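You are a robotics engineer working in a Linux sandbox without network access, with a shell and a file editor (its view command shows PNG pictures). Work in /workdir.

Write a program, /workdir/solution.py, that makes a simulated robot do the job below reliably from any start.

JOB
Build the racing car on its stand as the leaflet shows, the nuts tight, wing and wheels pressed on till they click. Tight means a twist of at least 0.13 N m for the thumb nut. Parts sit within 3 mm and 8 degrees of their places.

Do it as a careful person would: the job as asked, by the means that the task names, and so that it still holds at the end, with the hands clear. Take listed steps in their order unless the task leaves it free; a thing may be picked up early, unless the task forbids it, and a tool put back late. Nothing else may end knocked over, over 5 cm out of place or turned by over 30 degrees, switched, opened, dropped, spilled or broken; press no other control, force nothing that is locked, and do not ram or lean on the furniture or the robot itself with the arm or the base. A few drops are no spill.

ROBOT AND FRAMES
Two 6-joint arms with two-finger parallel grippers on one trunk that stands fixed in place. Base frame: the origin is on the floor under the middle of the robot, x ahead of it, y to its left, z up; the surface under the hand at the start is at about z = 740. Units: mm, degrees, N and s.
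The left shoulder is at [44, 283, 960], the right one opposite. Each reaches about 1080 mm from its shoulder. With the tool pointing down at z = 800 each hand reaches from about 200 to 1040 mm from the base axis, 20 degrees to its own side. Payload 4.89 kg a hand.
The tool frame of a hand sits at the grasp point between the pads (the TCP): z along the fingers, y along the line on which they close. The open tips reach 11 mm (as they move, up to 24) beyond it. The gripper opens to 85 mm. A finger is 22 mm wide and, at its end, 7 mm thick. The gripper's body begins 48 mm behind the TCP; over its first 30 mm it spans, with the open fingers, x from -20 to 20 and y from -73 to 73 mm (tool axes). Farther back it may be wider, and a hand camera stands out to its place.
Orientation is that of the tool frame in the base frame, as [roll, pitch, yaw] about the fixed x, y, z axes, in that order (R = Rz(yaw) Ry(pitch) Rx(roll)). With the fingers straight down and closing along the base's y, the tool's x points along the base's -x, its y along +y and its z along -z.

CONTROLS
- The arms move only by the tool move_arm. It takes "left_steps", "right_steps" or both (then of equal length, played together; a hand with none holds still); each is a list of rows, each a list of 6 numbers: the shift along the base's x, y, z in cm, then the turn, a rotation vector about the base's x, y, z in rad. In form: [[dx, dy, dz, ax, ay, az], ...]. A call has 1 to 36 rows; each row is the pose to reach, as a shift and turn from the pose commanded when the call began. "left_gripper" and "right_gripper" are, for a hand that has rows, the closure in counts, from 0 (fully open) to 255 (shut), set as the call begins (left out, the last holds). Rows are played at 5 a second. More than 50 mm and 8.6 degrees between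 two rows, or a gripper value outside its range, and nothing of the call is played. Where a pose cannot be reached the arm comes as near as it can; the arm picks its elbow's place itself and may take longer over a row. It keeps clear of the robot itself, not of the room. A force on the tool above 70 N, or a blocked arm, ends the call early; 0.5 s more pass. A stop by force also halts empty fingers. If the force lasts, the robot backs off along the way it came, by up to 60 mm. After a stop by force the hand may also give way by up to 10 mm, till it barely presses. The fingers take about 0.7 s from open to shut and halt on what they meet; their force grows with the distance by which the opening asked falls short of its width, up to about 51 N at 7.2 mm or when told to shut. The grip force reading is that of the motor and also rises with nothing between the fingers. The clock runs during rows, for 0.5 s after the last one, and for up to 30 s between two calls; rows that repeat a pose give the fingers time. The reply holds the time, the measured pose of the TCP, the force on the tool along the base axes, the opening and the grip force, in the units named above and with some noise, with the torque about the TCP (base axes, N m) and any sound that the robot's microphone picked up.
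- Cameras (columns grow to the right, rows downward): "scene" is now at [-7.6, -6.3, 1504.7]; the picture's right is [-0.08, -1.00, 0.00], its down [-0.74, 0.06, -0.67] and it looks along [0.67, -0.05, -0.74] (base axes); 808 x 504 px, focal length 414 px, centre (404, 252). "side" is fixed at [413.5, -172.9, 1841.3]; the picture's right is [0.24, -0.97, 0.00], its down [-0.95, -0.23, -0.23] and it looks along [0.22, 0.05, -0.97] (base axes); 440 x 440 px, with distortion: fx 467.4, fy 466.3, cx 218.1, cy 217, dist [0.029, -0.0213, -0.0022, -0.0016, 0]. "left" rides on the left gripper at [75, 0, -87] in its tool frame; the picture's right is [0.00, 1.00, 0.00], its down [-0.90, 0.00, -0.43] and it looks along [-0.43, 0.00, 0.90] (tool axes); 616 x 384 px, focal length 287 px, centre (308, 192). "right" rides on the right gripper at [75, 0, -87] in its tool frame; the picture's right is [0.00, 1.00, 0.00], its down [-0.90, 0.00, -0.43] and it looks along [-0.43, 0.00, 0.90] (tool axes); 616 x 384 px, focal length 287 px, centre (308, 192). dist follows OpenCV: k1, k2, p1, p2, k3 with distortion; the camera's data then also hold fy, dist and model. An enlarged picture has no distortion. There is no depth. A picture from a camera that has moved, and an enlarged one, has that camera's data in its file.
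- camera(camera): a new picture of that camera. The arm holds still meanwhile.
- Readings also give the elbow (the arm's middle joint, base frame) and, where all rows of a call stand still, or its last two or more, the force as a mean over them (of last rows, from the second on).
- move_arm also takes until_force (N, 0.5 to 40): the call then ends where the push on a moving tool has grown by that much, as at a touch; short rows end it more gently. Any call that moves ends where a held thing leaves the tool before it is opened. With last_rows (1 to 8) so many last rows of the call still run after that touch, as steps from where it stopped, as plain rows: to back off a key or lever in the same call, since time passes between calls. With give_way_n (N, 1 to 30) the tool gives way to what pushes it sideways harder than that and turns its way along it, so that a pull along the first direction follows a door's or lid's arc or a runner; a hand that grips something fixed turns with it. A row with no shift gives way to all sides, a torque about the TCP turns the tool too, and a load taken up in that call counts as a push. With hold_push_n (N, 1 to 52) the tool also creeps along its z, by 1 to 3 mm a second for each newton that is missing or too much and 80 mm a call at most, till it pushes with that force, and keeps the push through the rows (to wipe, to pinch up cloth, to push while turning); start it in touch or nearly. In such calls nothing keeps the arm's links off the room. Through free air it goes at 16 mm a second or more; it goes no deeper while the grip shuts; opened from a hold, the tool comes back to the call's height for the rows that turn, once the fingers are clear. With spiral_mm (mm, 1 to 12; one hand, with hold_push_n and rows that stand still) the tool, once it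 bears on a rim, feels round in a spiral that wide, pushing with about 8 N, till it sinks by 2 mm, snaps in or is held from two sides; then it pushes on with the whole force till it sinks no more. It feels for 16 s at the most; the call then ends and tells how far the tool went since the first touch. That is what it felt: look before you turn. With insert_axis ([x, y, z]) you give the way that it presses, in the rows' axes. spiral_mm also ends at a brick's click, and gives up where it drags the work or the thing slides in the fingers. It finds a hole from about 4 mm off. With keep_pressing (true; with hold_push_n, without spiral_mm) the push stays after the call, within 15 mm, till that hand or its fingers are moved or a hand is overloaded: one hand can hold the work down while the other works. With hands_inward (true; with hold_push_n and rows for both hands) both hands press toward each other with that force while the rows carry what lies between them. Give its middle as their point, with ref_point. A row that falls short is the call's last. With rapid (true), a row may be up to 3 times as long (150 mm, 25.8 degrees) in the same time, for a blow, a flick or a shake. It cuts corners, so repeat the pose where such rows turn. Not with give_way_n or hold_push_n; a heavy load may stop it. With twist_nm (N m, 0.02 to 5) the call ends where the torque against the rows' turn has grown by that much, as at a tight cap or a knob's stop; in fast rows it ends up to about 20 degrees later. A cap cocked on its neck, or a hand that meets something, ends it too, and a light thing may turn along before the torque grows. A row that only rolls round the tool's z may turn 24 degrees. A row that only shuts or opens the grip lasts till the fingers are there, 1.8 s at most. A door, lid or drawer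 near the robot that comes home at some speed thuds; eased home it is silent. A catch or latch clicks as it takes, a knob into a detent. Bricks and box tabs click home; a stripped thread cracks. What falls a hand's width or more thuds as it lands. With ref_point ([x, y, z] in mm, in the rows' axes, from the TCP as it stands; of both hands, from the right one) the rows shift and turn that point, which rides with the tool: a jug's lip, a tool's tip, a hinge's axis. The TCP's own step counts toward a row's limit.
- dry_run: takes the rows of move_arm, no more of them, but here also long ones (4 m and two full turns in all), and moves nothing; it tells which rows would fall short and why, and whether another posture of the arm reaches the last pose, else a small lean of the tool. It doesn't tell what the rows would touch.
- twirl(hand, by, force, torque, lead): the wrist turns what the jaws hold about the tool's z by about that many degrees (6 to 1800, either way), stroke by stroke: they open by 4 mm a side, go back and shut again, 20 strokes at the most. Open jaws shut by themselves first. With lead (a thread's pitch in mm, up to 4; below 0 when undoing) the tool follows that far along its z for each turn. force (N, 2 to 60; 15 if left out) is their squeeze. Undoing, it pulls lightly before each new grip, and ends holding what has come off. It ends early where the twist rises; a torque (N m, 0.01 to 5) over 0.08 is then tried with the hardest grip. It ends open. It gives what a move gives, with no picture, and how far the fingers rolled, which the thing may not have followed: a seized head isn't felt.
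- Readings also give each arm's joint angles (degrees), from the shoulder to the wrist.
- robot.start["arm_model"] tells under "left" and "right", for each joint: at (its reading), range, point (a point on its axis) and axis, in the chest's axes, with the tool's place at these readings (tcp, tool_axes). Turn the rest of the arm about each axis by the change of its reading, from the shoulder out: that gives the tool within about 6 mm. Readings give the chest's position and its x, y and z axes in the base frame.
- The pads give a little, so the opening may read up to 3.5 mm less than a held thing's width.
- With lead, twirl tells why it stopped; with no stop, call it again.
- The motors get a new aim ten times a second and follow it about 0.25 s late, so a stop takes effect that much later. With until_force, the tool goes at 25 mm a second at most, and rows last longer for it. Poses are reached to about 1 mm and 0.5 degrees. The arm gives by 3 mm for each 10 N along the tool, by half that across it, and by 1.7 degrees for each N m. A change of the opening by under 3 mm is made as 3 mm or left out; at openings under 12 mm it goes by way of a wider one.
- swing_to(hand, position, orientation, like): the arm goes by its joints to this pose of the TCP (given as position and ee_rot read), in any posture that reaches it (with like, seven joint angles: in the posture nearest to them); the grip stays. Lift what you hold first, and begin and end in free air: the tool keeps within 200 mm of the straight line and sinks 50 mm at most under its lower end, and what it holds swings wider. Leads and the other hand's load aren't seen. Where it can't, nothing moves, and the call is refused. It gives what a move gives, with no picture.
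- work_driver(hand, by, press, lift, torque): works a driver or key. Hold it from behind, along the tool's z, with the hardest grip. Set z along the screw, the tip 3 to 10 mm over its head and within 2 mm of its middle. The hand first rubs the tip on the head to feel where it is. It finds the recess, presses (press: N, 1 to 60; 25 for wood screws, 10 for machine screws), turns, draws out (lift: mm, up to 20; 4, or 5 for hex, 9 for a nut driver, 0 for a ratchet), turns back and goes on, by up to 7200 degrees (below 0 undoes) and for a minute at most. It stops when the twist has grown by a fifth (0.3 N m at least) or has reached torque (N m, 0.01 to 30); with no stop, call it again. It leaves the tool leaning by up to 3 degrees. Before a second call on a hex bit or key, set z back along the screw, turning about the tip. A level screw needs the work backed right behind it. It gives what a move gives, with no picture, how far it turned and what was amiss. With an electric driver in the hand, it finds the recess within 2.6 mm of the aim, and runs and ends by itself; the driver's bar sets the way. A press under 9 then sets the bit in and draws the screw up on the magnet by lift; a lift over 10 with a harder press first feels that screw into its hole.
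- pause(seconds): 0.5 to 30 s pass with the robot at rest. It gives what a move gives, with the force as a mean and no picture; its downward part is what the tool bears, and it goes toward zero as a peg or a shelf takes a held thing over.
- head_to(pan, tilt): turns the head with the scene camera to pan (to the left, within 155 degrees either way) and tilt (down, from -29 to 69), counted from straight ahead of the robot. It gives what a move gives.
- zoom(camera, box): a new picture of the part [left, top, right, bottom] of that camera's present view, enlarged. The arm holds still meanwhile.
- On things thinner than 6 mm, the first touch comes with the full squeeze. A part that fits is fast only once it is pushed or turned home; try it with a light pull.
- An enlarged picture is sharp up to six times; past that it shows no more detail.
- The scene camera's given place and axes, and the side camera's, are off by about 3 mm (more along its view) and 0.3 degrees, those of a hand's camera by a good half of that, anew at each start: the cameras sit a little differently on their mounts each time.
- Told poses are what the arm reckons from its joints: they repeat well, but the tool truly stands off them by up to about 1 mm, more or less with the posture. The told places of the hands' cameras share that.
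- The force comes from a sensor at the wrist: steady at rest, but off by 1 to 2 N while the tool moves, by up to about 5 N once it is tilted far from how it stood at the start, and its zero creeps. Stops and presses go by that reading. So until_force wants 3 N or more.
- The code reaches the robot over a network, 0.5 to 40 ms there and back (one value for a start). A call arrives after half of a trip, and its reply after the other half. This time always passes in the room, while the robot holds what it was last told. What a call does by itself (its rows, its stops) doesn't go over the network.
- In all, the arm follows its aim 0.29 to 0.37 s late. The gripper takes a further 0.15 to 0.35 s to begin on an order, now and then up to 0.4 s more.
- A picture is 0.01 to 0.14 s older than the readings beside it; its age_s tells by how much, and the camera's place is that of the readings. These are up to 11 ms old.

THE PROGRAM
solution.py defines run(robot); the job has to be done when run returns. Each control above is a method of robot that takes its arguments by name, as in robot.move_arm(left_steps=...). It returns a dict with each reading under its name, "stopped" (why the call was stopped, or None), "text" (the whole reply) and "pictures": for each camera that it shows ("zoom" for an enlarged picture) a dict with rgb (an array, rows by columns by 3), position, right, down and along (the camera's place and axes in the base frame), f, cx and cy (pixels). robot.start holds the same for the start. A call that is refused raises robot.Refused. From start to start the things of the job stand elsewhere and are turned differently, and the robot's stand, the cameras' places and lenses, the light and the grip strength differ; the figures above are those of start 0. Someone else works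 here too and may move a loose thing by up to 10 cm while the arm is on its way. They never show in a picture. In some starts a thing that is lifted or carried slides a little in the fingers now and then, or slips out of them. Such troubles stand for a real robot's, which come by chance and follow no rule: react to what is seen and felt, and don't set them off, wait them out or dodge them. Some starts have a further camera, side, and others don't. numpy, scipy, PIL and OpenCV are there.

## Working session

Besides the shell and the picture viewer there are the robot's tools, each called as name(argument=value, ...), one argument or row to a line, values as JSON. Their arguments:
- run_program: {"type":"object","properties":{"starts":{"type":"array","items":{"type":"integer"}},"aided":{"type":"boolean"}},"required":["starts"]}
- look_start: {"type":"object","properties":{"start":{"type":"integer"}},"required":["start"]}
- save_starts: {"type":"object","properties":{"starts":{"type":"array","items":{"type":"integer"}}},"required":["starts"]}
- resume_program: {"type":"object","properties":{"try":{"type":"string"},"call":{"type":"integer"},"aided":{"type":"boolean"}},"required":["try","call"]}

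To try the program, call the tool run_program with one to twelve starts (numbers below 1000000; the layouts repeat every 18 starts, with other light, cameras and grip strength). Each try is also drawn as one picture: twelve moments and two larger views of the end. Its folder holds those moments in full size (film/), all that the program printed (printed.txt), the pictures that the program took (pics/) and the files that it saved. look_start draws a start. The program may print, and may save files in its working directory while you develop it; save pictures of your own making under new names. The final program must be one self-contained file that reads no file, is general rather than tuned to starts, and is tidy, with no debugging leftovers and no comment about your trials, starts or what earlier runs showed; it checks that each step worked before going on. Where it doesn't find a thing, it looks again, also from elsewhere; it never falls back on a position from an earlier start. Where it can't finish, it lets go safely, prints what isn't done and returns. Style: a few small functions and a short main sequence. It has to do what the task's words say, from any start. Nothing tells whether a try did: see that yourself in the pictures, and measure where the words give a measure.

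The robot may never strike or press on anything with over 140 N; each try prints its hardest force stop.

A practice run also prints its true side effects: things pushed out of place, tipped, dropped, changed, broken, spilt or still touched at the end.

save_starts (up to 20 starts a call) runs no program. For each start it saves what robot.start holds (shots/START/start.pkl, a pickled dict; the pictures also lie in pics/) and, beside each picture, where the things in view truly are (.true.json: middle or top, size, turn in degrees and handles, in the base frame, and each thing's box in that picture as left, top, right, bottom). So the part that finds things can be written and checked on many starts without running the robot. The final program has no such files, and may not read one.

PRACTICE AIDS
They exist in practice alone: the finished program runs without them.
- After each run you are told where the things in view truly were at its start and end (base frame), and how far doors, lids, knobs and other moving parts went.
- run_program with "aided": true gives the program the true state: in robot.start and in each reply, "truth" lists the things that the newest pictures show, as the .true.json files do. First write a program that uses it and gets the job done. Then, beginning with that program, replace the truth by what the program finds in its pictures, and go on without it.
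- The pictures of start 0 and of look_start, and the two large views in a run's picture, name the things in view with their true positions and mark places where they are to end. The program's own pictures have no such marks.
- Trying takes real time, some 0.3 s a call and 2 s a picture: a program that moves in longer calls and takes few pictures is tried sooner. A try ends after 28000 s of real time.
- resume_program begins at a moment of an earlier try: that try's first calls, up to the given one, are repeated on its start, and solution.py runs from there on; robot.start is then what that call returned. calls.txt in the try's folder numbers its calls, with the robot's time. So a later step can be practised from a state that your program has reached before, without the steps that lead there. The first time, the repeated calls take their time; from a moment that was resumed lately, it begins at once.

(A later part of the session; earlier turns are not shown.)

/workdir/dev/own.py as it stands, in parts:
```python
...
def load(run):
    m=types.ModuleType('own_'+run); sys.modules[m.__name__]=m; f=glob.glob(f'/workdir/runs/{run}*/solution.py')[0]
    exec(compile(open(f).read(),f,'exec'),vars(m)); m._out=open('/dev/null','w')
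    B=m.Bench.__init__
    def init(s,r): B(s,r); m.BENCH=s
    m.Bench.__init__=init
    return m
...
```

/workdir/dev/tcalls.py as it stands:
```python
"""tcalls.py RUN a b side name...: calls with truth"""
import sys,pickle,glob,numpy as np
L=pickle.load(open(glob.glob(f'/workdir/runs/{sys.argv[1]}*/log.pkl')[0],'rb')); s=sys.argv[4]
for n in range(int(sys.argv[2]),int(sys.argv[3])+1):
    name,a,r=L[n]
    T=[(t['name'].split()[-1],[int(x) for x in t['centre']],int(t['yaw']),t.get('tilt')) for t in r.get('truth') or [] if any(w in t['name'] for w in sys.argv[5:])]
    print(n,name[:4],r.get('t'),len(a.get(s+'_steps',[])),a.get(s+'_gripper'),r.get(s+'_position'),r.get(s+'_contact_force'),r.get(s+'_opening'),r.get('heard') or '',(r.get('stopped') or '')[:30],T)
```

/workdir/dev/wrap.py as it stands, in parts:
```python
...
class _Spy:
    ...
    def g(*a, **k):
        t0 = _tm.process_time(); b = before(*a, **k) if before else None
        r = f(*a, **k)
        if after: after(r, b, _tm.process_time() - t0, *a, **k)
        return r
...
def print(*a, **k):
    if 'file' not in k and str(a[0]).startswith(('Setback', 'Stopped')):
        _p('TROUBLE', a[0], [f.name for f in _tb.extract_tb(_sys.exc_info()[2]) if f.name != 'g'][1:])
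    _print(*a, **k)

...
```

```bash
cd /workdir/dev; python3 tcalls.py 054_start102 1015 1019 left bumper chassis controller receiver servo motor aerial battery | cut -c60-420; grep -n "bumper\|JUMP\|bump" ../runs/047_start56/log.txt | cut -c1-170
```

```text
.5] 56.0   [('battery', [753, 84, 794], 89, 0), ('controller', [794, 35, 795], -91, 0), ('receiver', [754, 35, 793], -91, 0), ('servo', [707, 36, 800], -91, 0), ('motor', [836, 59, 798], -90, 1), ('strap', [752, 84, 812], -91, 0), ('bumper', [638, 62, 791], -90, 0), ('tube', [835, 22, 843], -136, 0), ('chassis', [763, 60, 810], -91, 0)]
.5] 55.7   [('battery', [753, 84, 794], 89, 0), ('controller', [794, 35, 795], -91, 0), ('receiver', [754, 35, 793], -91, 0), ('servo', [707, 36, 800], -91, 0), ('motor', [836, 59, 798], -90, 1), ('strap', [752, 84, 812], -91, 0), ('bumper', [638, 62, 791], -90, 0), ('tube', [835, 22, 843], -136, 0), ('chassis', [763, 60, 810], -91, 0)]
0.4] 55.7   [('battery', [752, 84, 794], 90, 0), ('controller', [794, 35, 795], -90, 0), ('receiver', [754, 35, 793], -90, 0), ('servo', [707, 36, 800], -91, 0), ('motor', [836, 59, 798], -90, 1), ('strap', [751, 84, 812], -91, 0), ('bumper', [638, 56, 795], -90, 0), ('tube', [835, 22, 843], -135, 0), ('chassis', [762, 60, 811], -90, 0)]
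.0] 56.0   [('battery', [753, 84, 794], 89, 0), ('controller', [794, 35, 795], -91, 0), ('receiver', [754, 36, 793], -91, 0), ('servo', [707, 36, 800], -91, 0), ('motor', [836, 59, 798], -90, 1), ('strap', [751, 84, 812], -91, 0), ('bumper', [635, 54, 796], -91, 0), ('tube', [835, 22, 843], -136, 0), ('chassis', [763, 60, 811], -91, 0)]
2.3] 56.0   [('battery', [753, 84, 794], 89, 0), ('controller', [794, 35, 795], -91, 0), ('receiver', [754, 36, 793], -91, 0), ('servo', [707, 36, 800], -91, 0), ('motor', [836, 59, 798], -90, 1), ('strap', [751, 84, 812], -91, 0), ('bumper', [635, 54, 796], -91, 0), ('tube', [835, 22, 843], -136, 0), ('chassis', [763, 60, 811], -91, 0)]
12:[37 48s] spot bumper [[566.0, 38.0, 740.0, 100.0]] 2.8s
20:[64 112s] confirm bumper 0 True 0.89 v1 [565.1  39.2 740.   99.9] moved [1.2 0.2] true-est [-0.1 -0.2 -0.2] yaw -170.0 tilt 0
51:[175 299s] plan bumper aside ('left', 0, 0, array([  0. , -36.5,   4. ]), array([ 377., -220.,  740.,  -90.])) 0.6s
52:[178 304s] last look bumper True 0.80 [1.3 0. ] true-est [-1.4 -0.4 -0.2] yaw -170.0 tilt 0
53:[182 313s] picked bumper 20.0
56:[196 338s] confirm bumper 0 True 0.76 v2 [ 375.2 -219.   740.   -89.5] moved [1.8 0.5] true-est [-0.2 -0.  -0.2] yaw -180.0 tilt 0
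404:[1164 1906s] plan bumper seat ('right', 0, 0, array([ -0. , -43.5,   9.5]), array([487., -41., 785.,   1.])) 0.2s
405:[1168 1916s] last look bumper True 0.91 [0.4 0.3] true-est [ 0.   0.4 -0.2] yaw -180.0 tilt 0
406:[1172 1924s] picked bumper 20.0
411:[1186 1941s]   bump 306 0.31 [ 0.69 -0.8  -0.19]
412:[1187 1944s] JUMP [493.0, -47.0, 794.0] [614.0, -40.0, 810.0]
413:[1192 1949s] SEAT bumper False 9 0.50 [ 3.2  0.6  3.1  1.9 -0.8  0.3] true-est [ 4.  -5.3  1.6] yaw 91.0 tilt 2
414:[1192 1949s] TROUBLE Setback: the bumper does not sit in its place. ['fit']
415:[1197 1952s] spot bumper [[406.0, 319.0, 740.0, 90.0]] 2.6s
417:[1206 1969s] confirm bumper 0 False 0.54 v3 [405.8 319.3 740.   90.1] moved [0. 0.] true-est [  87.2 -366.3   45.8] yaw 91.0 tilt 2
418:[1206 1969s] spot bumper [] 2.8s
419:[1206 1969s] spot bumper [[360.0, 352.0, 750.0, 56.0]] 3.4s
421:[1215 1995s] confirm bumper 90 False 0.43 v3 [359.9 352.1 750.   55.5] moved [0. 0.] true-est [ 124.9 -399.1   44. ] yaw 91.0 tilt 2
422:[1215 1995s] spot bumper [[631.0, 310.0, 750.0, 12.0]] 3.4s
424:[1224 2019s] confirm bumper 90 False 0.40 v3 [631.4 309.5 750.   12.1] moved [0. 0.] true-est [-138.4 -364.7   44. ] yaw 91.0 tilt 2
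425:[1224 2019s] spot bumper [] 3.4s
426:[1236 2046s] spot bumper [[406.0, 319.0, 740.0, 90.0]] 2.6s
428:[1245 2062s] confirm bumper 0 False 0.48 v3 [405.8 319.3 740.   90.2] moved [0. 0.] true-est [  87.2 -366.3   45.8] yaw 91.0 tilt 2
429:[1245 2062s] spot bumper [] 2.8s
430:[1245 2062s] spot bumper [] 3.4s
431:[1249 2082s] spot bumper [[472.0, -10.0, 740.0, 3.0]] 0.4s
433:[1255 2090s] confirm bumper 0 False 0.32 v2 [472.4  -9.6 740.    3.1] moved [0. 0.] true-est [ 20.6 -37.4  45.8] yaw 91.0 tilt 2
434:[1255 2090s] spot bumper [[221.0, 152.0, 740.0, 70.0]] 0.4s
436:[1265 2116s] confirm bumper 0 False 0.56 v3 [221.3 152.2 740.   69.7] moved [0. 0.] true-est [ 271.7 -199.2   45.8] yaw 91.0 tilt 2
437:[1265 2116s] spot bumper [] 0.4s
438:[1265 2116s] spot bumper [[439.0, -29.0, 750.0, -154.0]] 0.8s
440:[1271 2130s] confirm bumper 90 False 0.24 v2 [ 438.7  -28.6  750.  -154.3] moved [0. 0.] true-est [ 46.9 -22.   44. ] yaw 91.0 tilt 2
441:[1271 2130s] spot bumper [] 0.8s
442:[1274 2140s] spot bumper [[472.0, -94.0, 740.0, 1.0]] 0.3s
444:[1281 2151s] confirm bumper 0 False 0.29 v2 [471.9 -93.9 740.    1.4] moved [0. 0.] true-est [21.1 46.9 45.8] yaw 91.0 tilt 2
445:[1281 2151s] spot bumper [[418.0, -24.0, 740.0, 132.0]] 0.6s
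447:[1287 2163s] confirm bumper 0 False 0.11 v2 [418.3 -24.4 740.  132.4] moved [0. 0.] true-est [ 74.7 -22.6  45.8] yaw 91.0 tilt 2
448:[1287 2163s] spot bumper [] 0.7s
449:[1287 2163s] spot bumper [[192.0, -178.0, 750.0, 146.0]] 0.9s
451:[1296 2186s] confirm bumper 90 False 0.36 v3 [ 191.6 -178.4  750.   146.3] moved [0. 0.] true-est [295.4 136.9  44. ] yaw 91.0 tilt 2
452:[1296 2186s] spot bumper [] 0.8s
453:[1299 2193s] spot bumper [] 0.2s
454:[1299 2193s] spot bumper [] 0.2s
455:[1303 2201s] spot bumper [[294.0, 318.0, 740.0, 90.0]] 0.6s
457:[1312 2220s] confirm bumper 0 False 0.27 v3 [294.3 318.2 740.   90.1] moved [0. 0.] true-est [ 198.7 -365.2   45.8] yaw 91.0 tilt 2
458:[1312 2220s] spot bumper [[753.0, -324.0, 740.0, 37.0]] 0.6s
460:[1319 2237s] confirm bumper 0 False 0.04 v2 [ 753.4 -324.   740.    37.2] moved [0. 0.] true-est [-260.4  277.    45.8] yaw 91.0 tilt 2
461:[1319 2237s] spot bumper [] 0.6s
462:[1319 2237s] spot bumper [] 0.9s
463:[1322 2247s] spot bumper [] 0.7s
464:[1322 2247s] spot bumper [] 0.9s
465:[1326 2255s] spot bumper [[608.0, 319.0, 740.0, 90.0]] 0.7s
467:[1335 2272s] confirm bumper 0 False 0.45 v3 [607.5 319.4 740.   90. ] moved [0. 0.] true-est [-114.5 -366.4   45.8] yaw 91.0 tilt 2
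468:[1335 2272s] spot bumper [] 0.6s
469:[1335 2272s] spot bumper [] 0.8s
470:[1339 2286s] spot bumper [] 0.2s
471:[1339 2286s] spot bumper [] 0.4s
472:[1343 2292s] spot bumper [[678.0, 319.0, 740.0, 90.0]] 0.6s
474:[1352 2310s] confirm bumper 0 False 0.41 v3 [677.7 319.4 740.   90.2] moved [0. 0.] true-est [-184.7 -366.4   45.8] yaw 91.0 tilt 2
475:[1352 2310s] spot bumper [[754.0, 319.0, 740.0, 90.0]] 0.7s
477:[1361 2329s] confirm bumper 0 False 0.51 v3 [753.8 319.4 740.   89.9] moved [0. 0.] true-est [-260.8 -366.4   45.8] yaw 91.0 tilt 2
478:[1361 2329s] spot bumper [[348.0, 319.0, 740.0, 90.0]] 0.7s
480:[1370 2352s] confirm bumper 0 False 0.40 v3 [348.4 318.7 740.   90.3] moved [0. 0.] true-est [ 144.6 -365.7   45.8] yaw 91.0 tilt 2
481:[1370 2352s] spot bumper [[650.0, 89.0, 750.0, -61.0]] 0.9s
483:[1376 2365s] confirm bumper 90 False 0.00 v2 [650.1  89.3 750.  -61. ] moved [0. 0.] true-est [-160.7 -143.6   44. ] yaw 91.0 tilt 2
484:[1376 2365s] spot bumper [] 1.0s
485:[1376 2365s] TROUBLE Setback: the bumper cannot be found. ['fit', 'fetch', 'search']
490:[1393 2386s] spot bumper [[406.0, 319.0, 740.0, 90.0]] 3.1s
492:[1402 2402s] confirm bumper 0 False 0.49 v3 [405.8 319.2 740.   90.1] moved [0. 0.] true-est [  87.2 -366.2   45.8] yaw 91.0 tilt 2
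493:[1402 2402s] spot bumper [] 3.0s
494:[1402 2402s] spot bumper [[360.0, 352.0, 750.0, 55.0]] 3.8s
496:[1411 2430s] confirm bumper 90 False 0.40 v3 [360.  352.1 750.   55.1] moved [0. 0.] true-est [ 124.9 -399.1   44. ] yaw 91.0 tilt 2
497:[1411 2430s] spot bumper [[556.0, 309.0, 750.0, 19.0]] 3.7s
499:[1420 2455s] confirm bumper 90 False 0.40 v3 [556.5 309.4 750.   19.1] moved [0. 0.] true-est [ -63.5 -364.6   44. ] yaw 91.0 tilt 2
500:[1420 2455s] spot bumper [] 4.0s
501:[1432 2483s] spot bumper [[406.0, 319.0, 740.0, 90.0]] 2.9s
503:[1441 2500s] confirm bumper 0 False 0.49 v3 [405.8 319.3 740.   90.1] moved [0. 0.] true-est [  87.2 -366.3   45.8] yaw 91.0 tilt 2
504:[1441 2500s] spot bumper [] 2.9s
505:[1441 2500s] spot bumper [[360.0, 352.0, 750.0, 45.0]] 3.9s
507:[1450 2527s] confirm bumper 90 False 0.42 v3 [359.9 352.1 750.   44.6] moved [0. 0.] true-est [ 124.9 -399.1   44. ] yaw 91.0 tilt 2
508:[1450 2527s] spot bumper [] 3.9s
509:[1454 2543s] spot bumper [[472.0, 13.0, 740.0, 1.0]] 0.4s
511:[1460 2551s] confirm bumper 0 False 0.26 v2 [471.7  12.7 740.    1. ] moved [0. 0.] true-est [ 21.3 -59.7  45.8] yaw 91.0 tilt 2
512:[1460 2551s] spot bumper [[223.0, 153.0, 740.0, 70.0]] 0.5s
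514:[1470 2578s] confirm bumper 0 False 0.48 v3 [222.7 153.2 740.   69.8] moved [0. 0.] true-est [ 270.3 -200.2   45.8] yaw 91.0 tilt 2
515:[1470 2578s] spot bumper [[441.0, -16.0, 740.0, 26.0]] 0.5s
517:[1476 2592s] confirm bumper 0 False 0.27 v2 [441.  -16.1 740.   26. ] moved [0. 0.] true-est [ 52.  -30.9  45.8] yaw 91.0 tilt 2
518:[1476 2592s] spot bumper [[433.0, 22.0, 750.0, 151.0]] 0.9s
520:[1482 2604s] confirm bumper 90 False 0.09 v2 [433.1  22.1 750.  151.3] moved [0. 0.] true-est [ 67.2 -65.4  44. ] yaw 91.0 tilt 2
521:[1482 2604s] spot bumper [] 0.8s
522:[1485 2612s] spot bumper [[472.0, -94.0, 740.0, 2.0]] 0.4s
524:[1492 2624s] confirm bumper 0 False 0.30 v2 [472.  -93.7 740.    1.6] moved [0. 0.] true-est [21.  46.7 45.8] yaw 91.0 tilt 2
525:[1492 2624s] spot bumper [[396.0, -60.0, 740.0, 142.0]] 0.7s
527:[1498 2636s] confirm bumper 0 False 0.01 v2 [396.5 -59.5 740.  142.3] moved [0. 0.] true-est [96.5 12.5 45.8] yaw 91.0 tilt 2
528:[1498 2636s] spot bumper [[417.0, -26.0, 740.0, 133.0]] 0.7s
530:[1504 2648s] confirm bumper 0 False 0.01 v2 [416.6 -25.5 740.  132.6] moved [0. 0.] true-est [ 76.4 -21.5  45.8] yaw 91.0 tilt 2
531:[1504 2648s] spot bumper [] 1.0s
532:[1507 2656s] spot bumper [] 0.2s
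533:[1507 2656s] spot bumper [[519.0, -42.0, 750.0, 31.0]] 0.3s
535:[1513 2664s] confirm bumper 90 False 0.31 v2 [518.6 -42.4 750.   31.3] moved [0. 0.] true-est [-33.8  -5.4  44. ] yaw 91.0 tilt 2
536:[1513 2664s] spot bumper [[535.0, 56.0, 750.0, 134.0]] 0.8s
538:[1519 2676s] confirm bumper 90 False 0.30 v2 [535.4  56.4 750.  134. ] moved [0. 0.] true-est [ -37.5 -110.    44. ] yaw 91.0 tilt 2
539:[1519 2676s] spot bumper [[515.0, -278.0, 750.0, -3.0]] 0.8s
541:[1525 2689s] confirm bumper 90 False 0.06 v2 [ 515.4 -277.6  750.    -2.7] moved [0. 0.] true-est [-17.5 237.1  44. ] yaw 91.0 tilt 2
542:[1529 2700s] spot bumper [[294.0, 318.0, 740.0, 90.0]] 0.7s
544:[1539 2720s] confirm bumper 0 False 0.34 v3 [294.4 317.8 740.   90.1] moved [0. 0.] true-est [ 198.6 -364.8   45.8] yaw 91.0 tilt 2
545:[1539 2720s] spot bumper [[755.0, -329.0, 740.0, 36.0]] 0.6s
547:[1546 2739s] confirm bumper 0 False 0.01 v2 [ 755.  -328.6  740.    36.4] moved [0. 0.] true-est [-262.   281.6   45.8] yaw 91.0 tilt 2
548:[1546 2739s] spot bumper [[559.0, 322.0, 740.0, 91.0]] 0.7s
550:[1556 2764s] confirm bumper 0 False 0.45 v3 [559.3 322.1 740.   90.6] moved [0. 0.] true-est [ -66.3 -369.1   45.8] yaw 91.0 tilt 2
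551:[1556 2764s] spot bumper [] 1.0s
552:[1560 2778s] spot bumper [] 0.8s
553:[1560 2778s] spot bumper [] 1.0s
554:[1564 2787s] spot bumper [[610.0, 319.0, 740.0, 90.0]] 0.8s
556:[1573 2804s] confirm bumper 0 False 0.45 v3 [610.1 319.2 740.   90. ] moved [0. 0.] true-est [-117.1 -366.2   45.8] yaw 91.0 tilt 2
557:[1573 2804s] spot bumper [] 0.7s
558:[1573 2804s] spot bumper [] 0.9s
559:[1577 2817s] spot bumper [] 0.3s
560:[1577 2817s] spot bumper [] 0.4s
561:[1581 2824s] spot bumper [[680.0, 320.0, 740.0, 90.0]] 0.7s
563:[1590 2841s] confirm bumper 0 False 0.44 v3 [680.4 319.6 740.   90.2] moved [0. 0.] true-est [-187.4 -366.6   45.8] yaw 91.0 tilt 2
564:[1590 2841s] spot bumper [[348.0, 319.0, 740.0, 90.0]] 0.6s
566:[1599 2863s] confirm bumper 0 False 0.46 v3 [348.1 319.  740.   90.4] moved [0. 0.] true-est [ 144.9 -366.    45.8] yaw 91.0 tilt 2
567:[1599 2863s] spot bumper [[478.0, 319.0, 740.0, 90.0]] 0.4s
569:[1608 2884s] confirm bumper 0 False 0.34 v3 [477.7 319.4 740.   90.2] moved [0. 0.] true-est [  15.3 -366.4   45.8] yaw 91.0 tilt 2
570:[1608 2884s] spot bumper [] 1.0s
571:[1608 2884s] TROUBLE Setback: the bumper cannot be found. ['fit', 'fetch', 'search']
572:[1613 2894s] spot bumper [[406.0, 319.0, 740.0, 90.0]] 2.8s
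574:[1622 2911s] confirm bumper 0 False 0.49 v3 [405.8 319.2 740.   90.1] moved [0. 0.] true-est [  87.2 -366.2   45.8] yaw 91.0 tilt 2
575:[1622 2911s] spot bumper [] 3.2s
576:[1622 2911s] spot bumper [[360.0, 352.0, 750.0, 55.0]] 4.1s
578:[1631 2939s] confirm bumper 90 False 0.39 v3 [359.9 352.1 750.   55.1] moved [0. 0.] true-est [ 124.9 -399.1   44. ] yaw 91.0 tilt 2
579:[1631 2939s] spot bumper [] 3.6s
580:[1643 2962s] spot bumper [[406.0, 319.0, 740.0, 90.0]] 3.1s
582:[1652 2979s] confirm bumper 0 False 0.54 v3 [405.8 319.2 740.   90.1] moved [0. 0.] true-est [  87.2 -366.2   45.8] yaw 91.0 tilt 2
583:[1652 2979s] spot bumper [] 3.2s
584:[1652 2979s] spot bumper [[360.0, 352.0, 750.0, 39.0]] 4.2s
586:[1661 3008s] confirm bumper 90 False 0.42 v3 [359.9 352.1 750.   39.4] moved [0. 0.] true-est [ 124.9 -399.1   44. ] yaw 91.0 tilt 2
587:[1661 3008s] spot bumper [[638.0, 310.0, 750.0, 108.0]] 4.0s
589:[1670 3034s] confirm bumper 90 False 0.34 v3 [637.7 309.5 750.  108. ] moved [0. 0.] true-est [-144.7 -364.7   44. ] yaw 91.0 tilt 2
590:[1670 3034s] spot bumper [] 4.2s
591:[1674 3052s] spot bumper [[471.0, 12.0, 740.0, 1.0]] 0.5s
593:[1680 3061s] confirm bumper 0 False 0.23 v2 [471.2  12.4 740.    1.2] moved [0. 0.] true-est [ 21.8 -59.4  45.8] yaw 91.0 tilt 2
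594:[1680 3061s] spot bumper [[222.0, 154.0, 740.0, 70.0]] 0.5s
596:[1690 3088s] confirm bumper 0 False 0.43 v3 [221.6 153.5 740.   70.1] moved [0. 0.] true-est [ 271.4 -200.5   45.8] yaw 91.0 tilt 2
597:[1690 3088s] spot bumper [[422.0, 22.0, 740.0, 27.0]] 0.5s
599:[1696 3102s] confirm bumper 0 False 0.07 v2 [422.1  21.5 740.   26.7] moved [0. 0.] true-est [ 70.9 -68.5  45.8] yaw 91.0 tilt 2
600:[1696 3102s] spot bumper [[195.0, 7.0, 750.0, -162.0]] 0.9s
602:[1705 3121s] confirm bumper 90 False 0.45 v3 [ 195.1    7.2  750.  -161.9] moved [0. 0.] true-est [306.  -54.4  44. ] yaw 91.0 tilt 2
603:[1705 3121s] spot bumper [[439.0, -27.0, 750.0, -156.0]] 0.9s
605:[1712 3142s] confirm bumper 90 False 0.34 v2 [ 438.8  -26.8  750.  -156.3] moved [0. 0.] true-est [ 46.9 -23.7  44. ] yaw 91.0 tilt 2
606:[1712 3142s] spot bumper [] 0.9s
607:[1716 3157s] spot bumper [] 0.4s
608:[1716 3157s] spot bumper [] 0.7s
609:[1720 3165s] spot bumper [] 0.2s
610:[1720 3165s] spot bumper [[520.0, -42.0, 750.0, 85.0]] 0.3s
612:[1726 3173s] confirm bumper 90 False 0.31 v2 [520.3 -42.  750.   85.4] moved [0. 0.] true-est [-35.5  -5.1  44. ] yaw 91.0 tilt 2
613:[1726 3173s] spot bumper [[514.0, -276.0, 750.0, 57.0]] 0.9s
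615:[1732 3186s] confirm bumper 90 False 0.00 v2 [ 513.7 -275.6  750.    57. ] moved [0. 0.] true-est [-15.7 235.1  44. ] yaw 91.0 tilt 2
616:[1732 3186s] spot bumper [[535.0, 57.0, 750.0, 130.0]] 0.9s
618:[1739 3204s] confirm bumper 90 False 0.13 v2 [534.8  57.3 750.  129.8] moved [0. 0.] true-est [ -36.9 -110.8   44. ] yaw 91.0 tilt 2
619:[1742 3213s] spot bumper [[294.0, 318.0, 740.0, 90.0]] 0.8s
< truncated lines 168-242 >
...] spot bumper [[758.0, 319.0, 740.0, 90.0]] 0.8s
721:[2017 3859s] confirm bumper 0 False 0.54 v3 [757.6 319.2 740.   89.7] moved [0. 0.] true-est [-264.6 -366.2   45.8] yaw 91.0 tilt 2
722:[2017 3859s] spot bumper [[348.0, 319.0, 740.0, 90.0]] 0.8s
724:[2026 3882s] confirm bumper 0 False 0.42 v3 [348.2 318.7 740.   90.3] moved [0. 0.] true-est [ 144.8 -365.7   45.8] yaw 91.0 tilt 2
725:[2026 3882s] spot bumper [] 1.0s
726:[2026 3882s] TROUBLE Setback: the bumper cannot be found. ['fit', 'fetch', 'search']
731:[2043 3903s] spot bumper [[406.0, 319.0, 740.0, 90.0]] 2.8s
733:[2052 3919s] confirm bumper 0 False 0.48 v3 [405.8 319.2 740.   90.1] moved [0. 0.] true-est [  87.2 -366.2   45.8] yaw 91.0 tilt 2
734:[2052 3919s] spot bumper [] 3.0s
735:[2052 3919s] spot bumper [[360.0, 352.0, 750.0, 59.0]] 3.8s
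737:[2061 3947s] confirm bumper 90 False 0.42 v3 [359.9 352.  750.   59.4] moved [0. 0.] true-est [ 124.9 -399.1   44. ] yaw 91.0 tilt 2
738:[2061 3947s] spot bumper [] 3.6s
739:[2073 3970s] spot bumper [[406.0, 319.0, 740.0, 90.0]] 2.5s
741:[2082 3986s] confirm bumper 0 False 0.48 v3 [405.8 319.2 740.   90.1] moved [0. 0.] true-est [  87.2 -366.2   45.8] yaw 91.0 tilt 2
742:[2082 3986s] spot bumper [] 2.9s
743:[2082 3986s] spot bumper [[630.0, 306.0, 750.0, 121.0]] 3.7s
745:[2091 4012s] confirm bumper 90 False 0.45 v3 [630.3 306.1 750.  120.7] moved [0. 0.] true-est [-137.3 -361.3   44. ] yaw 91.0 tilt 2
746:[2091 4012s] spot bumper [] 3.6s
747:[2095 4029s] spot bumper [[472.0, 13.0, 740.0, 1.0]] 0.5s
749:[2101 4037s] confirm bumper 0 False 0.20 v2 [471.5  12.6 740.    1. ] moved [0. 0.] true-est [ 21.5 -59.6  45.8] yaw 91.0 tilt 2
750:[2101 4037s] spot bumper [[218.0, 155.0, 740.0, 70.0]] 0.5s
752:[2108 4055s] confirm bumper 0 False 0.46 v2 [218.  154.6 740.   69.9] moved [0. 0.] true-est [ 275.  -201.6   45.8] yaw 91.0 tilt 2
753:[2108 4055s] spot bumper [] 0.5s
754:[2108 4055s] spot bumper [[416.0, 18.0, 750.0, -105.0]] 0.9s
756:[2114 4071s] confirm bumper 90 False 0.01 v2 [ 415.8   17.8  750.  -104.7] moved [0. 0.] true-est [ 69.9 -68.5  44. ] yaw 91.0 tilt 2
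757:[2114 4071s] spot bumper [[439.0, -28.0, 750.0, -157.0]] 0.9s
759:[2120 4084s] confirm bumper 90 False 0.18 v2 [ 438.6  -27.8  750.  -157. ] moved [0. 0.] true-est [ 47.  -22.8  44. ] yaw 91.0 tilt 2
760:[2120 4084s] spot bumper [] 0.9s
761:[2123 4093s] spot bumper [] 0.4s
762:[2123 4093s] spot bumper [] 0.7s
763:[2127 4102s] spot bumper [] 0.2s
764:[2127 4102s] spot bumper [] 0.3s
765:[2131 4110s] spot bumper [[294.0, 318.0, 740.0, 90.0]] 0.7s
767:[2140 4129s] confirm bumper 0 False 0.25 v3 [294.2 318.1 740.   90.1] moved [0. 0.] true-est [ 198.8 -365.1   45.8] yaw 91.0 tilt 2
768:[2140 4129s] spot bumper [[564.0, 322.0, 740.0, 91.0]] 0.6s
770:[2149 4148s] confirm bumper 0 False 0.38 v3 [563.5 322.3 740.   90.6] moved [0. 0.] true-est [ -70.5 -369.3   45.8] yaw 91.0 tilt 2
771:[2149 4148s] spot bumper [[750.0, -329.0, 740.0, 35.0]] 0.6s
773:[2156 4167s] confirm bumper 0 False 0.01 v2 [ 750.  -329.   740.    35.3] moved [0. 0.] true-est [-257.   282.    45.8] yaw 91.0 tilt 2
774:[2156 4167s] spot bumper [] 1.0s
775:[2159 4176s] spot bumper [] 0.8s
776:[2159 4176s] spot bumper [] 1.0s
777:[2163 4185s] spot bumper [[608.0, 319.0, 740.0, 90.0]] 0.8s
779:[2172 4202s] confirm bumper 0 False 0.44 v3 [607.7 319.2 740.   90. ] moved [0. 0.] true-est [-114.7 -366.2   45.8] yaw 91.0 tilt 2
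780:[2172 4202s] spot bumper [] 0.6s
781:[2172 4202s] spot bumper [] 0.8s
782:[2176 4216s] spot bumper [] 0.2s
783:[2176 4216s] spot bumper [] 0.4s
784:[2180 4222s] spot bumper [[681.0, 320.0, 740.0, 90.0]] 0.6s
786:[2189 4240s] confirm bumper 0 False 0.44 v3 [681.2 319.6 740.   90.2] moved [0. 0.] true-est [-188.2 -366.6   45.8] yaw 91.0 tilt 2
787:[2189 4240s] spot bumper [[756.0, 320.0, 740.0, 90.0]] 0.7s
789:[2198 4259s] confirm bumper 0 False 0.49 v3 [756.2 319.5 740.   89.7] moved [0. 0.] true-est [-263.2 -366.5   45.8] yaw 91.0 tilt 2
790:[2198 4259s] spot bumper [[349.0, 319.0, 740.0, 90.0]] 0.7s
792:[2207 4282s] confirm bumper 0 False 0.45 v3 [348.7 319.  740.   90.3] moved [0. 0.] true-est [ 144.3 -366.    45.8] yaw 91.0 tilt 2
793:[2207 4282s] spot bumper [] 0.9s
794:[2207 4282s] TROUBLE Setback: the bumper cannot be found. ['fit', 'fetch', 'search']
795:[2212 4289s] spot bumper [[406.0, 319.0, 740.0, 90.0]] 2.7s
797:[2221 4306s] confirm bumper 0 False 0.54 v3 [405.8 319.2 740.   90.1] moved [0. 0.] true-est [  87.2 -366.2   45.8] yaw 91.0 tilt 2
798:[2221 4306s] spot bumper [] 2.8s
799:[2221 4306s] spot bumper [[360.0, 352.0, 750.0, 50.0]] 3.5s
801:[2230 4333s] confirm bumper 90 False 0.40 v3 [359.9 352.1 750.   50. ] moved [0. 0.] true-est [ 124.9 -399.1   44. ] yaw 91.0 tilt 2
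802:[2230 4333s] spot bumper [[280.0, -430.0, 750.0, -159.0]] 3.4s
804:[2237 4352s] confirm bumper 90 False 0.46 v2 [ 279.6 -429.6  750.  -159. ] moved [0. 0.] true-est [207.2 377.2  44. ] yaw 91.0 tilt 2
805:[2237 4352s] spot bumper [] 3.5s
806:[2250 4380s] spot bumper [[406.0, 319.0, 740.0, 90.0]] 2.7s
808:[2259 4396s] confirm bumper 0 False 0.48 v3 [405.8 319.3 740.   90.1] moved [0. 0.] true-est [  87.2 -366.3   45.8] yaw 91.0 tilt 2
809:[2259 4396s] spot bumper [] 2.8s
810:[2259 4396s] spot bumper [[360.0, 352.0, 750.0, 59.0]] 3.5s
812:[2268 4424s] confirm bumper 90 False 0.39 v3 [359.9 352.1 750.   59. ] moved [0. 0.] true-est [ 124.9 -399.2   44. ] yaw 91.0 tilt 2
813:[2268 4424s] spot bumper [[632.0, 310.0, 750.0, 11.0]] 3.5s
815:[2277 4448s] confirm bumper 90 False 0.31 v3 [631.5 309.5 750.   11.4] moved [0. 0.] true-est [-138.5 -364.7   44. ] yaw 91.0 tilt 2
816:[2277 4448s] spot bumper [] 3.4s
817:[2281 4464s] spot bumper [] 0.4s
818:[2281 4464s] spot bumper [[463.0, 1.0, 750.0, 176.0]] 0.7s
820:[2287 4473s] confirm bumper 90 False 0.27 v2 [463.2   1.  750.  176.4] moved [0. 0.] true-est [ 21.6 -48.2  44. ] yaw 91.0 tilt 2
821:[2287 4473s] spot bumper [[216.0, 144.0, 750.0, -36.0]] 0.8s
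823:[2297 4500s] confirm bumper 90 False 0.36 v3 [216.5 143.5 750.  -35.7] moved [0. 0.] true-est [ 273.6 -198.1   44. ] yaw 91.0 tilt 2
824:[2297 4500s] spot bumper [[438.0, -31.0, 750.0, -157.0]] 0.8s
826:[2303 4514s] confirm bumper 90 False 0.22 v2 [ 438.4  -30.6  750.  -157.2] moved [0. 0.] true-est [ 47.2 -20.   44. ] yaw 91.0 tilt 2
827:[2306 4523s] spot bumper [[472.0, -94.0, 740.0, 2.0]] 0.4s
829:[2313 4535s] confirm bumper 0 False 0.29 v2 [471.9 -93.5 740.    1.5] moved [0. 0.] true-est [21.1 46.5 45.8] yaw 91.0 tilt 2
830:[2313 4535s] spot bumper [[749.0, -27.0, 740.0, 37.0]] 0.7s
832:[2319 4551s] confirm bumper 0 False 0.29 v2 [749.  -26.6 740.   36.9] moved [0. 0.] true-est [-256.   -20.4   45.8] yaw 91.0 tilt 2
833:[2319 4551s] spot bumper [] 0.8s
834:[2319 4551s] spot bumper [[405.0, -59.0, 750.0, 78.0]] 1.0s
836:[2325 4566s] confirm bumper 90 False 0.03 v2 [404.6 -58.7 750.   78.1] moved [0. 0.] true-est [95.   6.9 44. ] yaw 91.0 tilt 2
837:[2325 4566s] spot bumper [] 0.9s
838:[2328 4576s] spot bumper [] 0.2s
839:[2328 4576s] spot bumper [[521.0, -42.0, 750.0, -8.0]] 0.3s
841:[2334 4583s] confirm bumper 90 False 0.29 v2 [520.7 -41.7 750.   -7.5] moved [0. 0.] true-est [-35.9  -5.4  44. ] yaw 91.0 tilt 2
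842:[2334 4583s] spot bumper [[514.0, -275.0, 750.0, 61.0]] 1.0s
844:[2340 4597s] confirm bumper 90 False 0.04 v2 [ 514.4 -274.7  750.    60.7] moved [0. 0.] true-est [-16.5 234.2  44. ] yaw 91.0 tilt 2
845:[2340 4597s] spot bumper [[537.0, -312.0, 750.0, 174.0]] 0.9s
847:[2346 4610s] confirm bumper 90 False 0.01 v2 [ 536.6 -311.5  750.   173.8] moved [0. 0.] true-est [-48.3 257.8  44. ] yaw 91.0 tilt 2
848:[2350 4622s] spot bumper [[294.0, 318.0, 740.0, 90.0]] 0.7s
850:[2360 4642s] confirm bumper 0 False 0.29 v3 [293.5 317.8 740.   90.1] moved [0. 0.] true-est [ 199.5 -364.8   45.8] yaw 91.0 tilt 2
851:[2360 4642s] spot bumper [[746.0, -323.0, 740.0, 36.0]] 0.7s
853:[2367 4661s] confirm bumper 0 False 0.01 v2 [ 746.  -322.6  740.    35.6] moved [0. 0.] true-est [-253.   275.6   45.8] yaw 91.0 tilt 2
854:[2367 4661s] spot bumper [[558.0, 322.0, 740.0, 90.0]] 0.7s
856:[2377 4686s] confirm bumper 0 False 0.43 v3 [558.  322.  740.   90.4] moved [0. 0.] true-est [ -65.  -369.    45.8] yaw 91.0 tilt 2
857:[2377 4686s] spot bumper [] 1.1s
858:[2381 4701s] spot bumper [] 0.9s
859:[2381 4701s] spot bumper [] 1.1s
860:[2385 4710s] spot bumper [[606.0, 319.0, 740.0, 90.0]] 0.9s
862:[2394 4727s] confirm bumper 0 False 0.45 v3 [606.2 319.2 740.   90. ] moved [0. 0.] true-est [-113.2 -366.2   45.8] yaw 91.0 tilt 2
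863:[2394 4727s] spot bumper [] 0.7s
864:[2394 4727s] spot bumper [] 1.0s
865:[2398 4742s] spot bumper [] 0.3s
866:[2398 4742s] spot bumper [] 0.5s
867:[2402 4749s] spot bumper [[679.0, 319.0, 740.0, 90.0]] 0.8s
869:[2411 4766s] confirm bumper 0 False 0.41 v3 [678.6 319.1 740.   90.1] moved [0. 0.] true-est [-185.6 -366.1   45.8] yaw 91.0 tilt 2
870:[2411 4766s] spot bumper [[754.0, 319.0, 740.0, 90.0]] 0.8s
872:[2420 4787s] confirm bumper 0 False 0.42 v3 [754.3 318.9 740.   89.6] moved [0. 0.] true-est [-261.3 -365.9   45.8] yaw 91.0 tilt 2
873:[2420 4787s] spot bumper [[346.0, 319.0, 740.0, 90.0]] 0.8s
875:[2429 4810s] confirm bumper 0 False 0.42 v3 [346.3 318.7 740.   90.3] moved [0. 0.] true-est [ 146.7 -365.7   45.8] yaw 91.0 tilt 2
876:[2429 4810s] spot bumper [[666.0, 400.0, 750.0, -58.0]] 1.0s
878:[2438 4829s] confirm bumper 90 False 0.41 v3 [665.6 399.7 750.  -57.8] moved [0. 0.] true-est [-169. -454.   44.] yaw 91.0 tilt 2
879:[2438 4829s] spot bumper [[644.0, 92.0, 750.0, -61.0]] 0.9s
881:[2444 4843s] confirm bumper 90 False 0.05 v2 [643.7  92.3 750.  -61.2] moved [0. 0.] true-est [-154.3 -146.6   44. ] yaw 91.0 tilt 2
882:[2444 4843s] spot bumper [] 1.0s
883:[2444 4843s] TROUBLE Setback: the bumper cannot be found. ['fit', 'fetch', 'search']
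884:[2449 4852s] spot bumper [[406.0, 319.0, 740.0, 90.0]] 2.9s
886:[2458 4868s] confirm bumper 0 False 0.54 v3 [405.8 319.2 740.   90.1] moved [0. 0.] true-est [  87.2 -366.2   45.8] yaw 91.0 tilt 2
887:[2458 4868s] spot bumper [[632.0, 320.0, 740.0, 90.0]] 3.1s
889:[2467 4890s] confirm bumper 0 False 0.46 v3 [632.5 319.5 740.   90. ] moved [0. 0.] true-est [-139.5 -366.5   45.8] yaw 91.0 tilt 2
890:[2467 4890s] spot bumper [] 2.8s
891:[2467 4890s] spot bumper [[360.0, 352.0, 750.0, 59.0]] 3.9s
893:[2476 4919s] confirm bumper 90 False 0.45 v3 [359.9 352.1 750.   58.6] moved [0. 0.] true-est [ 124.9 -399.1   44. ] yaw 91.0 tilt 2
894:[2476 4919s] spot bumper [] 3.9s
895:[2488 4943s] spot bumper [[406.0, 319.0, 740.0, 90.0]] 2.9s
897:[2497 4960s] confirm bumper 0 False 0.49 v3 [405.8 319.3 740.   90.1] moved [0. 0.] true-est [  87.2 -366.3   45.8] yaw 91.0 tilt 2
898:[2497 4960s] spot bumper [] 3.0s
899:[2497 4960s] spot bumper [[631.0, 310.0, 750.0, 30.0]] 3.6s
901:[2506 4985s] confirm bumper 90 False 0.45 v3 [631.  309.5 750.   30. ] moved [0. 0.] true-est [-138.  -364.7   44. ] yaw 91.0 tilt 2
902:[2506 4985s] spot bumper [] 3.6s
903:[2510 5002s] spot bumper [[472.0, -10.0, 740.0, 4.0]] 0.5s
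905:[2516 5010s] confirm bumper 0 False 0.37 v2 [472.4  -9.7 740.    4. ] moved [0. 0.] true-est [ 20.6 -37.3  45.8] yaw 91.0 tilt 2
906:[2516 5010s] spot bumper [[219.0, 156.0, 740.0, 70.0]] 0.4s
908:[2523 5027s] confirm bumper 0 False 0.46 v2 [218.7 156.1 740.   69.5] moved [0. 0.] true-est [ 274.3 -203.1   45.8] yaw 91.0 tilt 2
909:[2523 5027s] spot bumper [] 0.4s
910:[2523 5027s] spot bumper [[195.0, 8.0, 750.0, -158.0]] 0.8s
912:[2532 5050s] confirm bumper 90 False 0.42 v3 [ 195.4    8.1  750.  -158.5] moved [0. 0.] true-est [305.8 -55.3  44. ] yaw 91.0 tilt 2
913:[2532 5050s] spot bumper [[438.0, -24.0, 750.0, -160.0]] 0.7s
915:[2538 5063s] confirm bumper 90 False 0.17 v2 [ 437.5  -24.3  750.  -160.3] moved [0. 0.] true-est [ 48.1 -26.2  44. ] yaw 91.0 tilt 2
916:[2538 5063s] spot bumper [] 0.7s
917:[2541 5070s] spot bumper [] 0.3s
918:[2541 5070s] spot bumper [[195.0, -62.0, 750.0, 135.0]] 0.6s
920:[2551 5089s] confirm bumper 90 False 0.34 v3 [195.  -62.  750.  134.7] moved [0. 0.] true-est [306.1  15.1  44. ] yaw 91.0 tilt 2
921:[2551 5089s] spot bumper [[192.0, -177.0, 750.0, 143.0]] 0.8s
923:[2560 5110s] confirm bumper 90 False 0.41 v3 [ 191.6 -177.1  750.   143.2] moved [0. 0.] true-est [295.3 135.6  44. ] yaw 91.0 tilt 2
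924:[2560 5110s] spot bumper [[403.0, -62.0, 750.0, 70.0]] 0.8s
926:[2566 5124s] confirm bumper 90 False 0.02 v2 [403.  -61.5 750.   69.7] moved [0. 0.] true-est [96.5  9.6 44. ] yaw 91.0 tilt 2
927:[2569 5133s] spot bumper [] 0.2s
928:[2569 5133s] spot bumper [[518.0, -43.0, 750.0, 28.0]] 0.2s
930:[2575 5140s] confirm bumper 90 False 0.36 v2 [518. -43. 750.  28.] moved [0. 0.] true-est [-33.1  -4.9  44. ] yaw 91.0 tilt 2
931:[2575 5140s] spot bumper [[537.0, 56.0, 750.0, 69.0]] 0.7s
933:[2581 5152s] confirm bumper 90 False 0.38 v2 [537.2  56.5 750.   69. ] moved [0. 0.] true-est [ -39.3 -110.    44. ] yaw 91.0 tilt 2
934:[2581 5152s] spot bumper [[539.0, -315.0, 750.0, 152.0]] 0.7s
936:[2587 5165s] confirm bumper 90 False 0.06 v2 [ 539.3 -314.7  750.   151.5] moved [0. 0.] true-est [-51.1 261.   44. ] yaw 91.0 tilt 2
937:[2591 5175s] spot bumper [[295.0, 318.0, 740.0, 90.0]] 0.6s
939:[2601 5196s] confirm bumper 0 False 0.37 v3 [294.8 318.  740.   90.1] moved [0. 0.] true-est [ 198.2 -365.    45.8] yaw 91.0 tilt 2
940:[2601 5196s] spot bumper [[750.0, -327.0, 740.0, 35.0]] 0.5s
942:[2608 5214s] confirm bumper 0 False 0.02 v2 [ 750.  -326.6  740.    35.3] moved [0. 0.] true-est [-257.   279.6   45.8] yaw 91.0 tilt 2
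943:[2608 5214s] spot bumper [[560.0, 322.0, 740.0, 90.0]] 0.5s
945:[2618 5238s] confirm bumper 0 False 0.29 v3 [560.3 322.2 740.   90.2] moved [0. 0.] true-est [ -67.3 -369.2   45.8] yaw 91.0 tilt 2
946:[2618 5238s] spot bumper [] 0.8s
947:[2622 5251s] spot bumper [] 0.6s
948:[2622 5251s] spot bumper [] 0.8s
949:[2626 5260s] spot bumper [[607.0, 319.0, 740.0, 90.0]] 0.7s
951:[2635 5276s] confirm bumper 0 False 0.43 v3 [607.3 319.  740.   90. ] moved [0. 0.] true-est [-114.3 -366.    45.8] yaw 91.0 tilt 2
952:[2635 5276s] spot bumper [] 0.7s
953:[2635 5276s] spot bumper [] 0.9s
954:[2639 5290s] spot bumper [] 0.2s
955:[2639 5290s] spot bumper [] 0.4s
956:[2643 5296s] spot bumper [[683.0, 319.0, 740.0, 90.0]] 0.7s
958:[2652 5313s] confirm bumper 0 False 0.37 v3 [683.  319.1 740.   90.1] moved [0. 0.] true-est [-190.  -366.1   45.8] yaw 91.0 tilt 2
959:[2652 5313s] spot bumper [[758.0, 319.0, 740.0, 90.0]] 0.7s
961:[2661 5333s] confirm bumper 0 False 0.54 v3 [758.4 318.9 740.   89.7] moved [0. 0.] true-est [-265.4 -365.9   45.8] yaw 91.0 tilt 2
962:[2661 5333s] spot bumper [[348.0, 319.0, 740.0, 90.0]] 0.6s
964:[2670 5355s] confirm bumper 0 False 0.42 v3 [348.2 318.8 740.   90.3] moved [0. 0.] true-est [ 144.8 -365.8   45.8] yaw 91.0 tilt 2
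965:[2670 5355s] spot bumper [] 0.9s
966:[2670 5355s] TROUBLE Setback: the bumper cannot be found. ['fit', 'fetch', 'search']
967:[2670 5355s] TROUBLE Stopped because the bumper cannot be found. Not done: bumper, wheel, wheel, wheel, wheel. ['persist']
```

```bash
cd /workdir/dev; cat > t_jump.py <<E
import pickle,glob,sys,numpy as np
def show(run,n,before=3,after=1):
    L=pickle.load(open(glob.glob(f'/workdir/runs/{run}*/log.pkl')[0],'rb')); print('==',run,n)
    for k in range(n-before,n+after+1):
        name,a,r=L[k]; T={t['name'].split()[-1]:t for t in r.get('truth') or []}
        if 'left_position' not in r: print(k,name); continue
        c=np.array(T['chassis']['centre']) if 'chassis' in T else np.zeros(3)
        f=lambda v:'/'.join(f'{x:.0f}' for x in v); g=lambda v:'/'.join(f'{x:.1f}' for x in v)
        s=''
        for h in('left','right'):
            p=np.array(r[h+'_position'])
            if np.linalg.norm(p-c)<200: s+=f" {h[0].upper()}{len(a.get(h+'_steps',[]))} {g(p)} F{f(r[h+'_contact_force'])} o{r[h+'_opening']:.0f}"
        print(k,name[:2],s,'| c',f(c),T.get('chassis',{}).get('yaw'),T.get('chassis',{}).get('tilt'),'b',f(np.array(T['bumper']['centre'])-c) if 'bumper' in T else '',T.get('bumper',{}).get('yaw'),T.get('bumper',{}).get('tilt'),r.get('heard') or '')
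if __name__=='__main__':
    for x in sys.argv[1:]:
        run,n,*m=x.split('@'); show(run,int(n),*map(int,m))
E
python3 t_jump.py 054_start101@921@5 021@442 022@481 023@510 025_start21@549 034@491 039@520 040@483 047_start56@1184@6@2
```

```text
== 054_start101 921
916 mo  L3 815.7/-16.7/807.4 F2/15/0 o56 R3 683.9/-65.0/846.0 F5/-1/8 o0 | c 711/-90/810 -91.0 0 b -123/-3/-16 -79.0 178 
917 mo  L3 815.7/-16.7/807.4 F2/9/-2 o56 R3 683.9/-65.0/846.0 F3/-1/5 o0 | c 711/-90/810 -91.0 0 b -124/-2/-16 -79.0 178 
918 mo  L3 815.6/-16.5/807.4 F1/7/0 o56 R3 683.2/-65.4/845.8 F1/-0/3 o0 | c 711/-90/810 -91.0 0 b -123/-3/-16 -79.0 179 
919 mo  L3 815.6/-16.5/807.4 F1/4/-0 o56 R3 683.1/-65.4/845.9 F1/-0/1 o0 | c 711/-90/810 -91.0 0 b -123/-3/-16 -79.0 179 
920 mo  L3 815.4/-16.3/807.3 F0/1/-2 o56 R3 683.2/-65.4/845.9 F1/-1/1 o0 | c 711/-90/811 -91.0 0 b -124/-3/-17 -80.0 178 
921 mo  L0 815.2/-16.0/807.3 F-1/2/-1 o56 R3 683.9/-67.7/850.2 F0/-0/1 o0 | c 711/-90/810 -90.0 0 b -124/-4/-16 -79.0 178 
922 mo  L5 815.2/-16.0/807.3 F0/-0/-1 o60 R0 683.9/-67.7/850.2 F1/-1/1 o0 | c 711/-90/810 -90.0 0 b -124/-1/-19 -90.0 180 
== 021 442
439 mo  L14 818.5/90.2/807.9 F1/2/-3 o56 | c 715/9/811 -90.0 0 b -125/1/-20 90.0 0 
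440 mo  L0 818.3/90.2/807.9 F0/1/-3 o56 R17 820.1/-81.0/861.6 F2/-1/0 o0 | c 715/10/811 -90.0 0 b -125/0/-20 90.0 0 
441 mo  L0 818.6/89.9/808.7 F3/2/-1 o56 R4 825.5/-83.3/819.9 F15/-1/14 o0 | c 728/5/841 -92.0 26 b -121/-3/33 88.0 26 
442 mo  L3 818.0/111.9/808.3 F-0/-1/2 o56 R0 820.4/-81.3/811.6 F2/0/0 o0 | c 720/22/813 -86.0 2 b -125/-8/-15 94.0 2 thud
443 mo  L0 817.9/112.2/808.1 F0/0/1 o56 R4 820.0/-81.6/861.8 F2/-0/0 o0 | c 720/22/813 -86.0 3 b -124/-9/-15 94.0 3 
== 022 481
478 mo  L0 833.5/78.3/810.8 F-0/1/-1 o56 R17 815.6/-99.9/861.7 F1/-1/0 o0 | c 720/14/812 -98.0 2 b -123/19/-18 81.0 2 
479 mo  L0 833.3/78.0/810.8 F-0/1/-1 o56 R13 816.2/-100.1/840.1 F3/-0/2 o0 | c 720/14/812 -98.0 2 b -123/18/-18 81.0 2 
480 mo  L0 833.3/78.0/810.8 F-1/1/-1 o56 R3 815.9/-99.9/862.5 F2/0/1 o0 | c 720/14/812 -98.0 2 b -123/18/-18 81.0 2 
481 mo  L3 823.1/109.2/807.4 F0/0/-1 o56 R0 815.9/-99.9/862.5 F2/0/1 o0 | c 725/11/813 -86.0 3 b -124/-8/-14 94.0 3 
482 camera
== 023 510
507 mo  L3 618.9/95.4/811.3 F-1/34/1 o0 R3 620.6/-61.0/808.1 F0/-31/0 o56 | c 716/10/810 -89.0 0 b -125/-2/-19 90.0 0 snap
508 mo  L3 618.9/95.4/811.3 F-1/34/0 o0 R3 620.6/-61.0/808.1 F2/-32/2 o56 | c 716/10/810 -89.0 0 b -125/-2/-19 90.0 0 
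509 mo  L3 619.0/95.5/811.3 F0/28/-2 o0 R3 620.6/-61.0/808.0 F0/-26/-1 o56 | c 716/10/811 -89.0 0 b -125/-2/-20 90.0 0 
510 mo  L3 618.3/95.7/811.8 F0/13/-4 o0 R3 620.1/-61.0/808.7 F2/-14/-0 o56 | c 715/10/811 -89.0 0 b -121/-9/-16 91.0 0 
511 mo  L3 618.3/95.8/811.6 F0/8/-4 o0 R3 620.1/-61.1/808.5 F1/-8/-0 o56 | c 715/10/811 -89.0 0 b -121/-9/-16 91.0 0 
== 025_start21 549
546 mo  L3 512.7/47.0/813.2 F-2/38/2 o0 R3 511.9/-107.9/807.0 F-0/-35/1 o56 | c 609/-40/811 -90.0 0 b -125/0/-20 -91.0 0 
547 mo  L3 512.6/47.2/813.2 F0/29/-1 o0 R3 511.9/-107.9/807.0 F-2/-28/-2 o56 | c 609/-40/811 -90.0 0 b -125/0/-19 -91.0 0 
548 mo  L3 512.0/47.4/813.6 F1/13/-3 o0 R3 511.5/-108.2/807.6 F-2/-12/-0 o56 | c 608/-40/811 -90.0 0 b -125/-1/-19 -91.0 0 
549 mo  L3 511.7/47.1/813.6 F0/5/-1 o0 R3 511.8/-108.5/807.9 F-1/-6/-2 o56 | c 608/-40/811 -90.0 0 b -125/-4/-16 -90.0 0 
550 mo  L3 512.0/47.6/813.3 F0/4/1 o0 R3 511.0/-108.3/807.2 F-0/-3/-1 o56 | c 607/-40/811 -90.0 0 b -121/-8/-15 -90.0 0 
== 034 491
488 pa  L0 618.9/96.4/811.7 F0/1/-2 o0 R0 578.0/-14.8/888.2 F2/-0/1 o85 | c 715/10/810 -89.0 0 b -124/-2/-19 90.0 0 
489 zoom
490 pa  L0 618.9/96.4/811.7 F0/1/-2 o0 R0 578.0/-14.8/888.2 F2/-0/1 o85 | c 715/10/810 -89.0 0 b -124/-2/-19 90.0 0 
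491 mo  L2 619.1/96.2/811.7 F0/4/-2 o0 R0 578.0/-14.8/888.1 F2/-0/1 o85 | c 715/10/811 -89.0 0 b -124/-8/-17 91.0 0 
492 pa  L0 619.1/96.3/811.7 F0/4/-1 o0 R0 578.0/-14.8/888.2 F2/-0/1 o85 | c 715/10/810 -89.0 0 b -121/-9/-16 91.0 0 
== 039 520
517 mo  L3 620.7/96.1/811.8 F-1/34/0 o0 R3 620.2/-59.8/808.0 F0/-33/0 o56 | c 716/10/811 -90.0 0 b -124/-1/-20 90.0 0 
518 mo  L3 620.6/96.1/811.8 F0/28/-2 o0 R3 620.2/-59.9/807.9 F0/-27/-0 o56 | c 716/10/811 -90.0 0 b -124/-1/-20 90.0 0 
519 mo  L3 619.7/96.5/812.2 F0/14/-4 o0 R3 619.3/-60.0/808.4 F1/-14/-0 o56 | c 715/10/811 -90.0 0 b -124/-1/-19 90.0 0 
520 mo  L3 619.7/96.5/812.3 F-1/9/-1 o0 R3 619.2/-60.1/808.6 F1/-8/-1 o56 | c 715/10/811 -89.0 0 b -121/-8/-15 91.0 0 
521 mo  L3 619.7/96.6/812.1 F0/5/-1 o0 R3 619.2/-60.1/808.4 F1/-5/0 o56 | c 715/10/811 -90.0 0 b -121/-7/-15 90.0 0 
== 040 483
480 mo  L4 619.1/96.3/811.7 F-0/4/-0 o0 | c 715/10/810 -89.0 0 b -124/-2/-19 90.0 0 
481 pa  L0 619.1/96.8/811.7 F1/7/0 o0 | c 715/10/811 -90.0 0 b -124/2/-15 90.0 0 
482 zoom
483 mo  L4 617.6/95.9/811.3 F-1/10/-1 o0 | c 714/10/811 -89.0 0 b -121/4/-10 91.0 1 
484 pa  L0 617.6/95.9/811.3 F-1/11/-1 o0 | c 714/10/811 -89.0 0 b -121/4/-10 91.0 1 
== 047_start56 1184
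1178 mo  R2 488.1/-84.9/844.8 F-0/0/0 o20 | c 612/-40/810 -89.0 0 b -124/-1/8 90.0 0 
1179 mo  R2 488.2/-83.9/844.7 F-0/-0/0 o20 | c 612/-40/810 -89.0 0 b -124/0/8 90.0 0 
1180 mo  R2 487.4/-84.5/843.8 F-1/0/0 o20 | c 612/-40/810 -89.0 0 b -125/-1/7 90.0 0 
1181 mo  R9 487.3/-84.4/835.2 F-1/0/0 o20 | c 612/-40/810 -89.0 0 b -125/-1/-1 90.0 0 
1182 mo  R5 487.2/-84.5/835.2 F-1/-0/0 o24 | c 614/-40/810 -89.0 0 b -123/-7/-16 103.0 1 
1183 mo  R4 487.3/-84.4/890.1 F-1/0/-1 o24 | c 614/-40/810 -89.0 0 b -124/-6/-16 102.0 3 
1184 pa  R0 487.3/-84.4/890.0 F-1/0/-1 o24 | c 614/-40/810 -89.0 0 b -121/-7/-16 91.0 2 
1185 camera
1186 zoom
```

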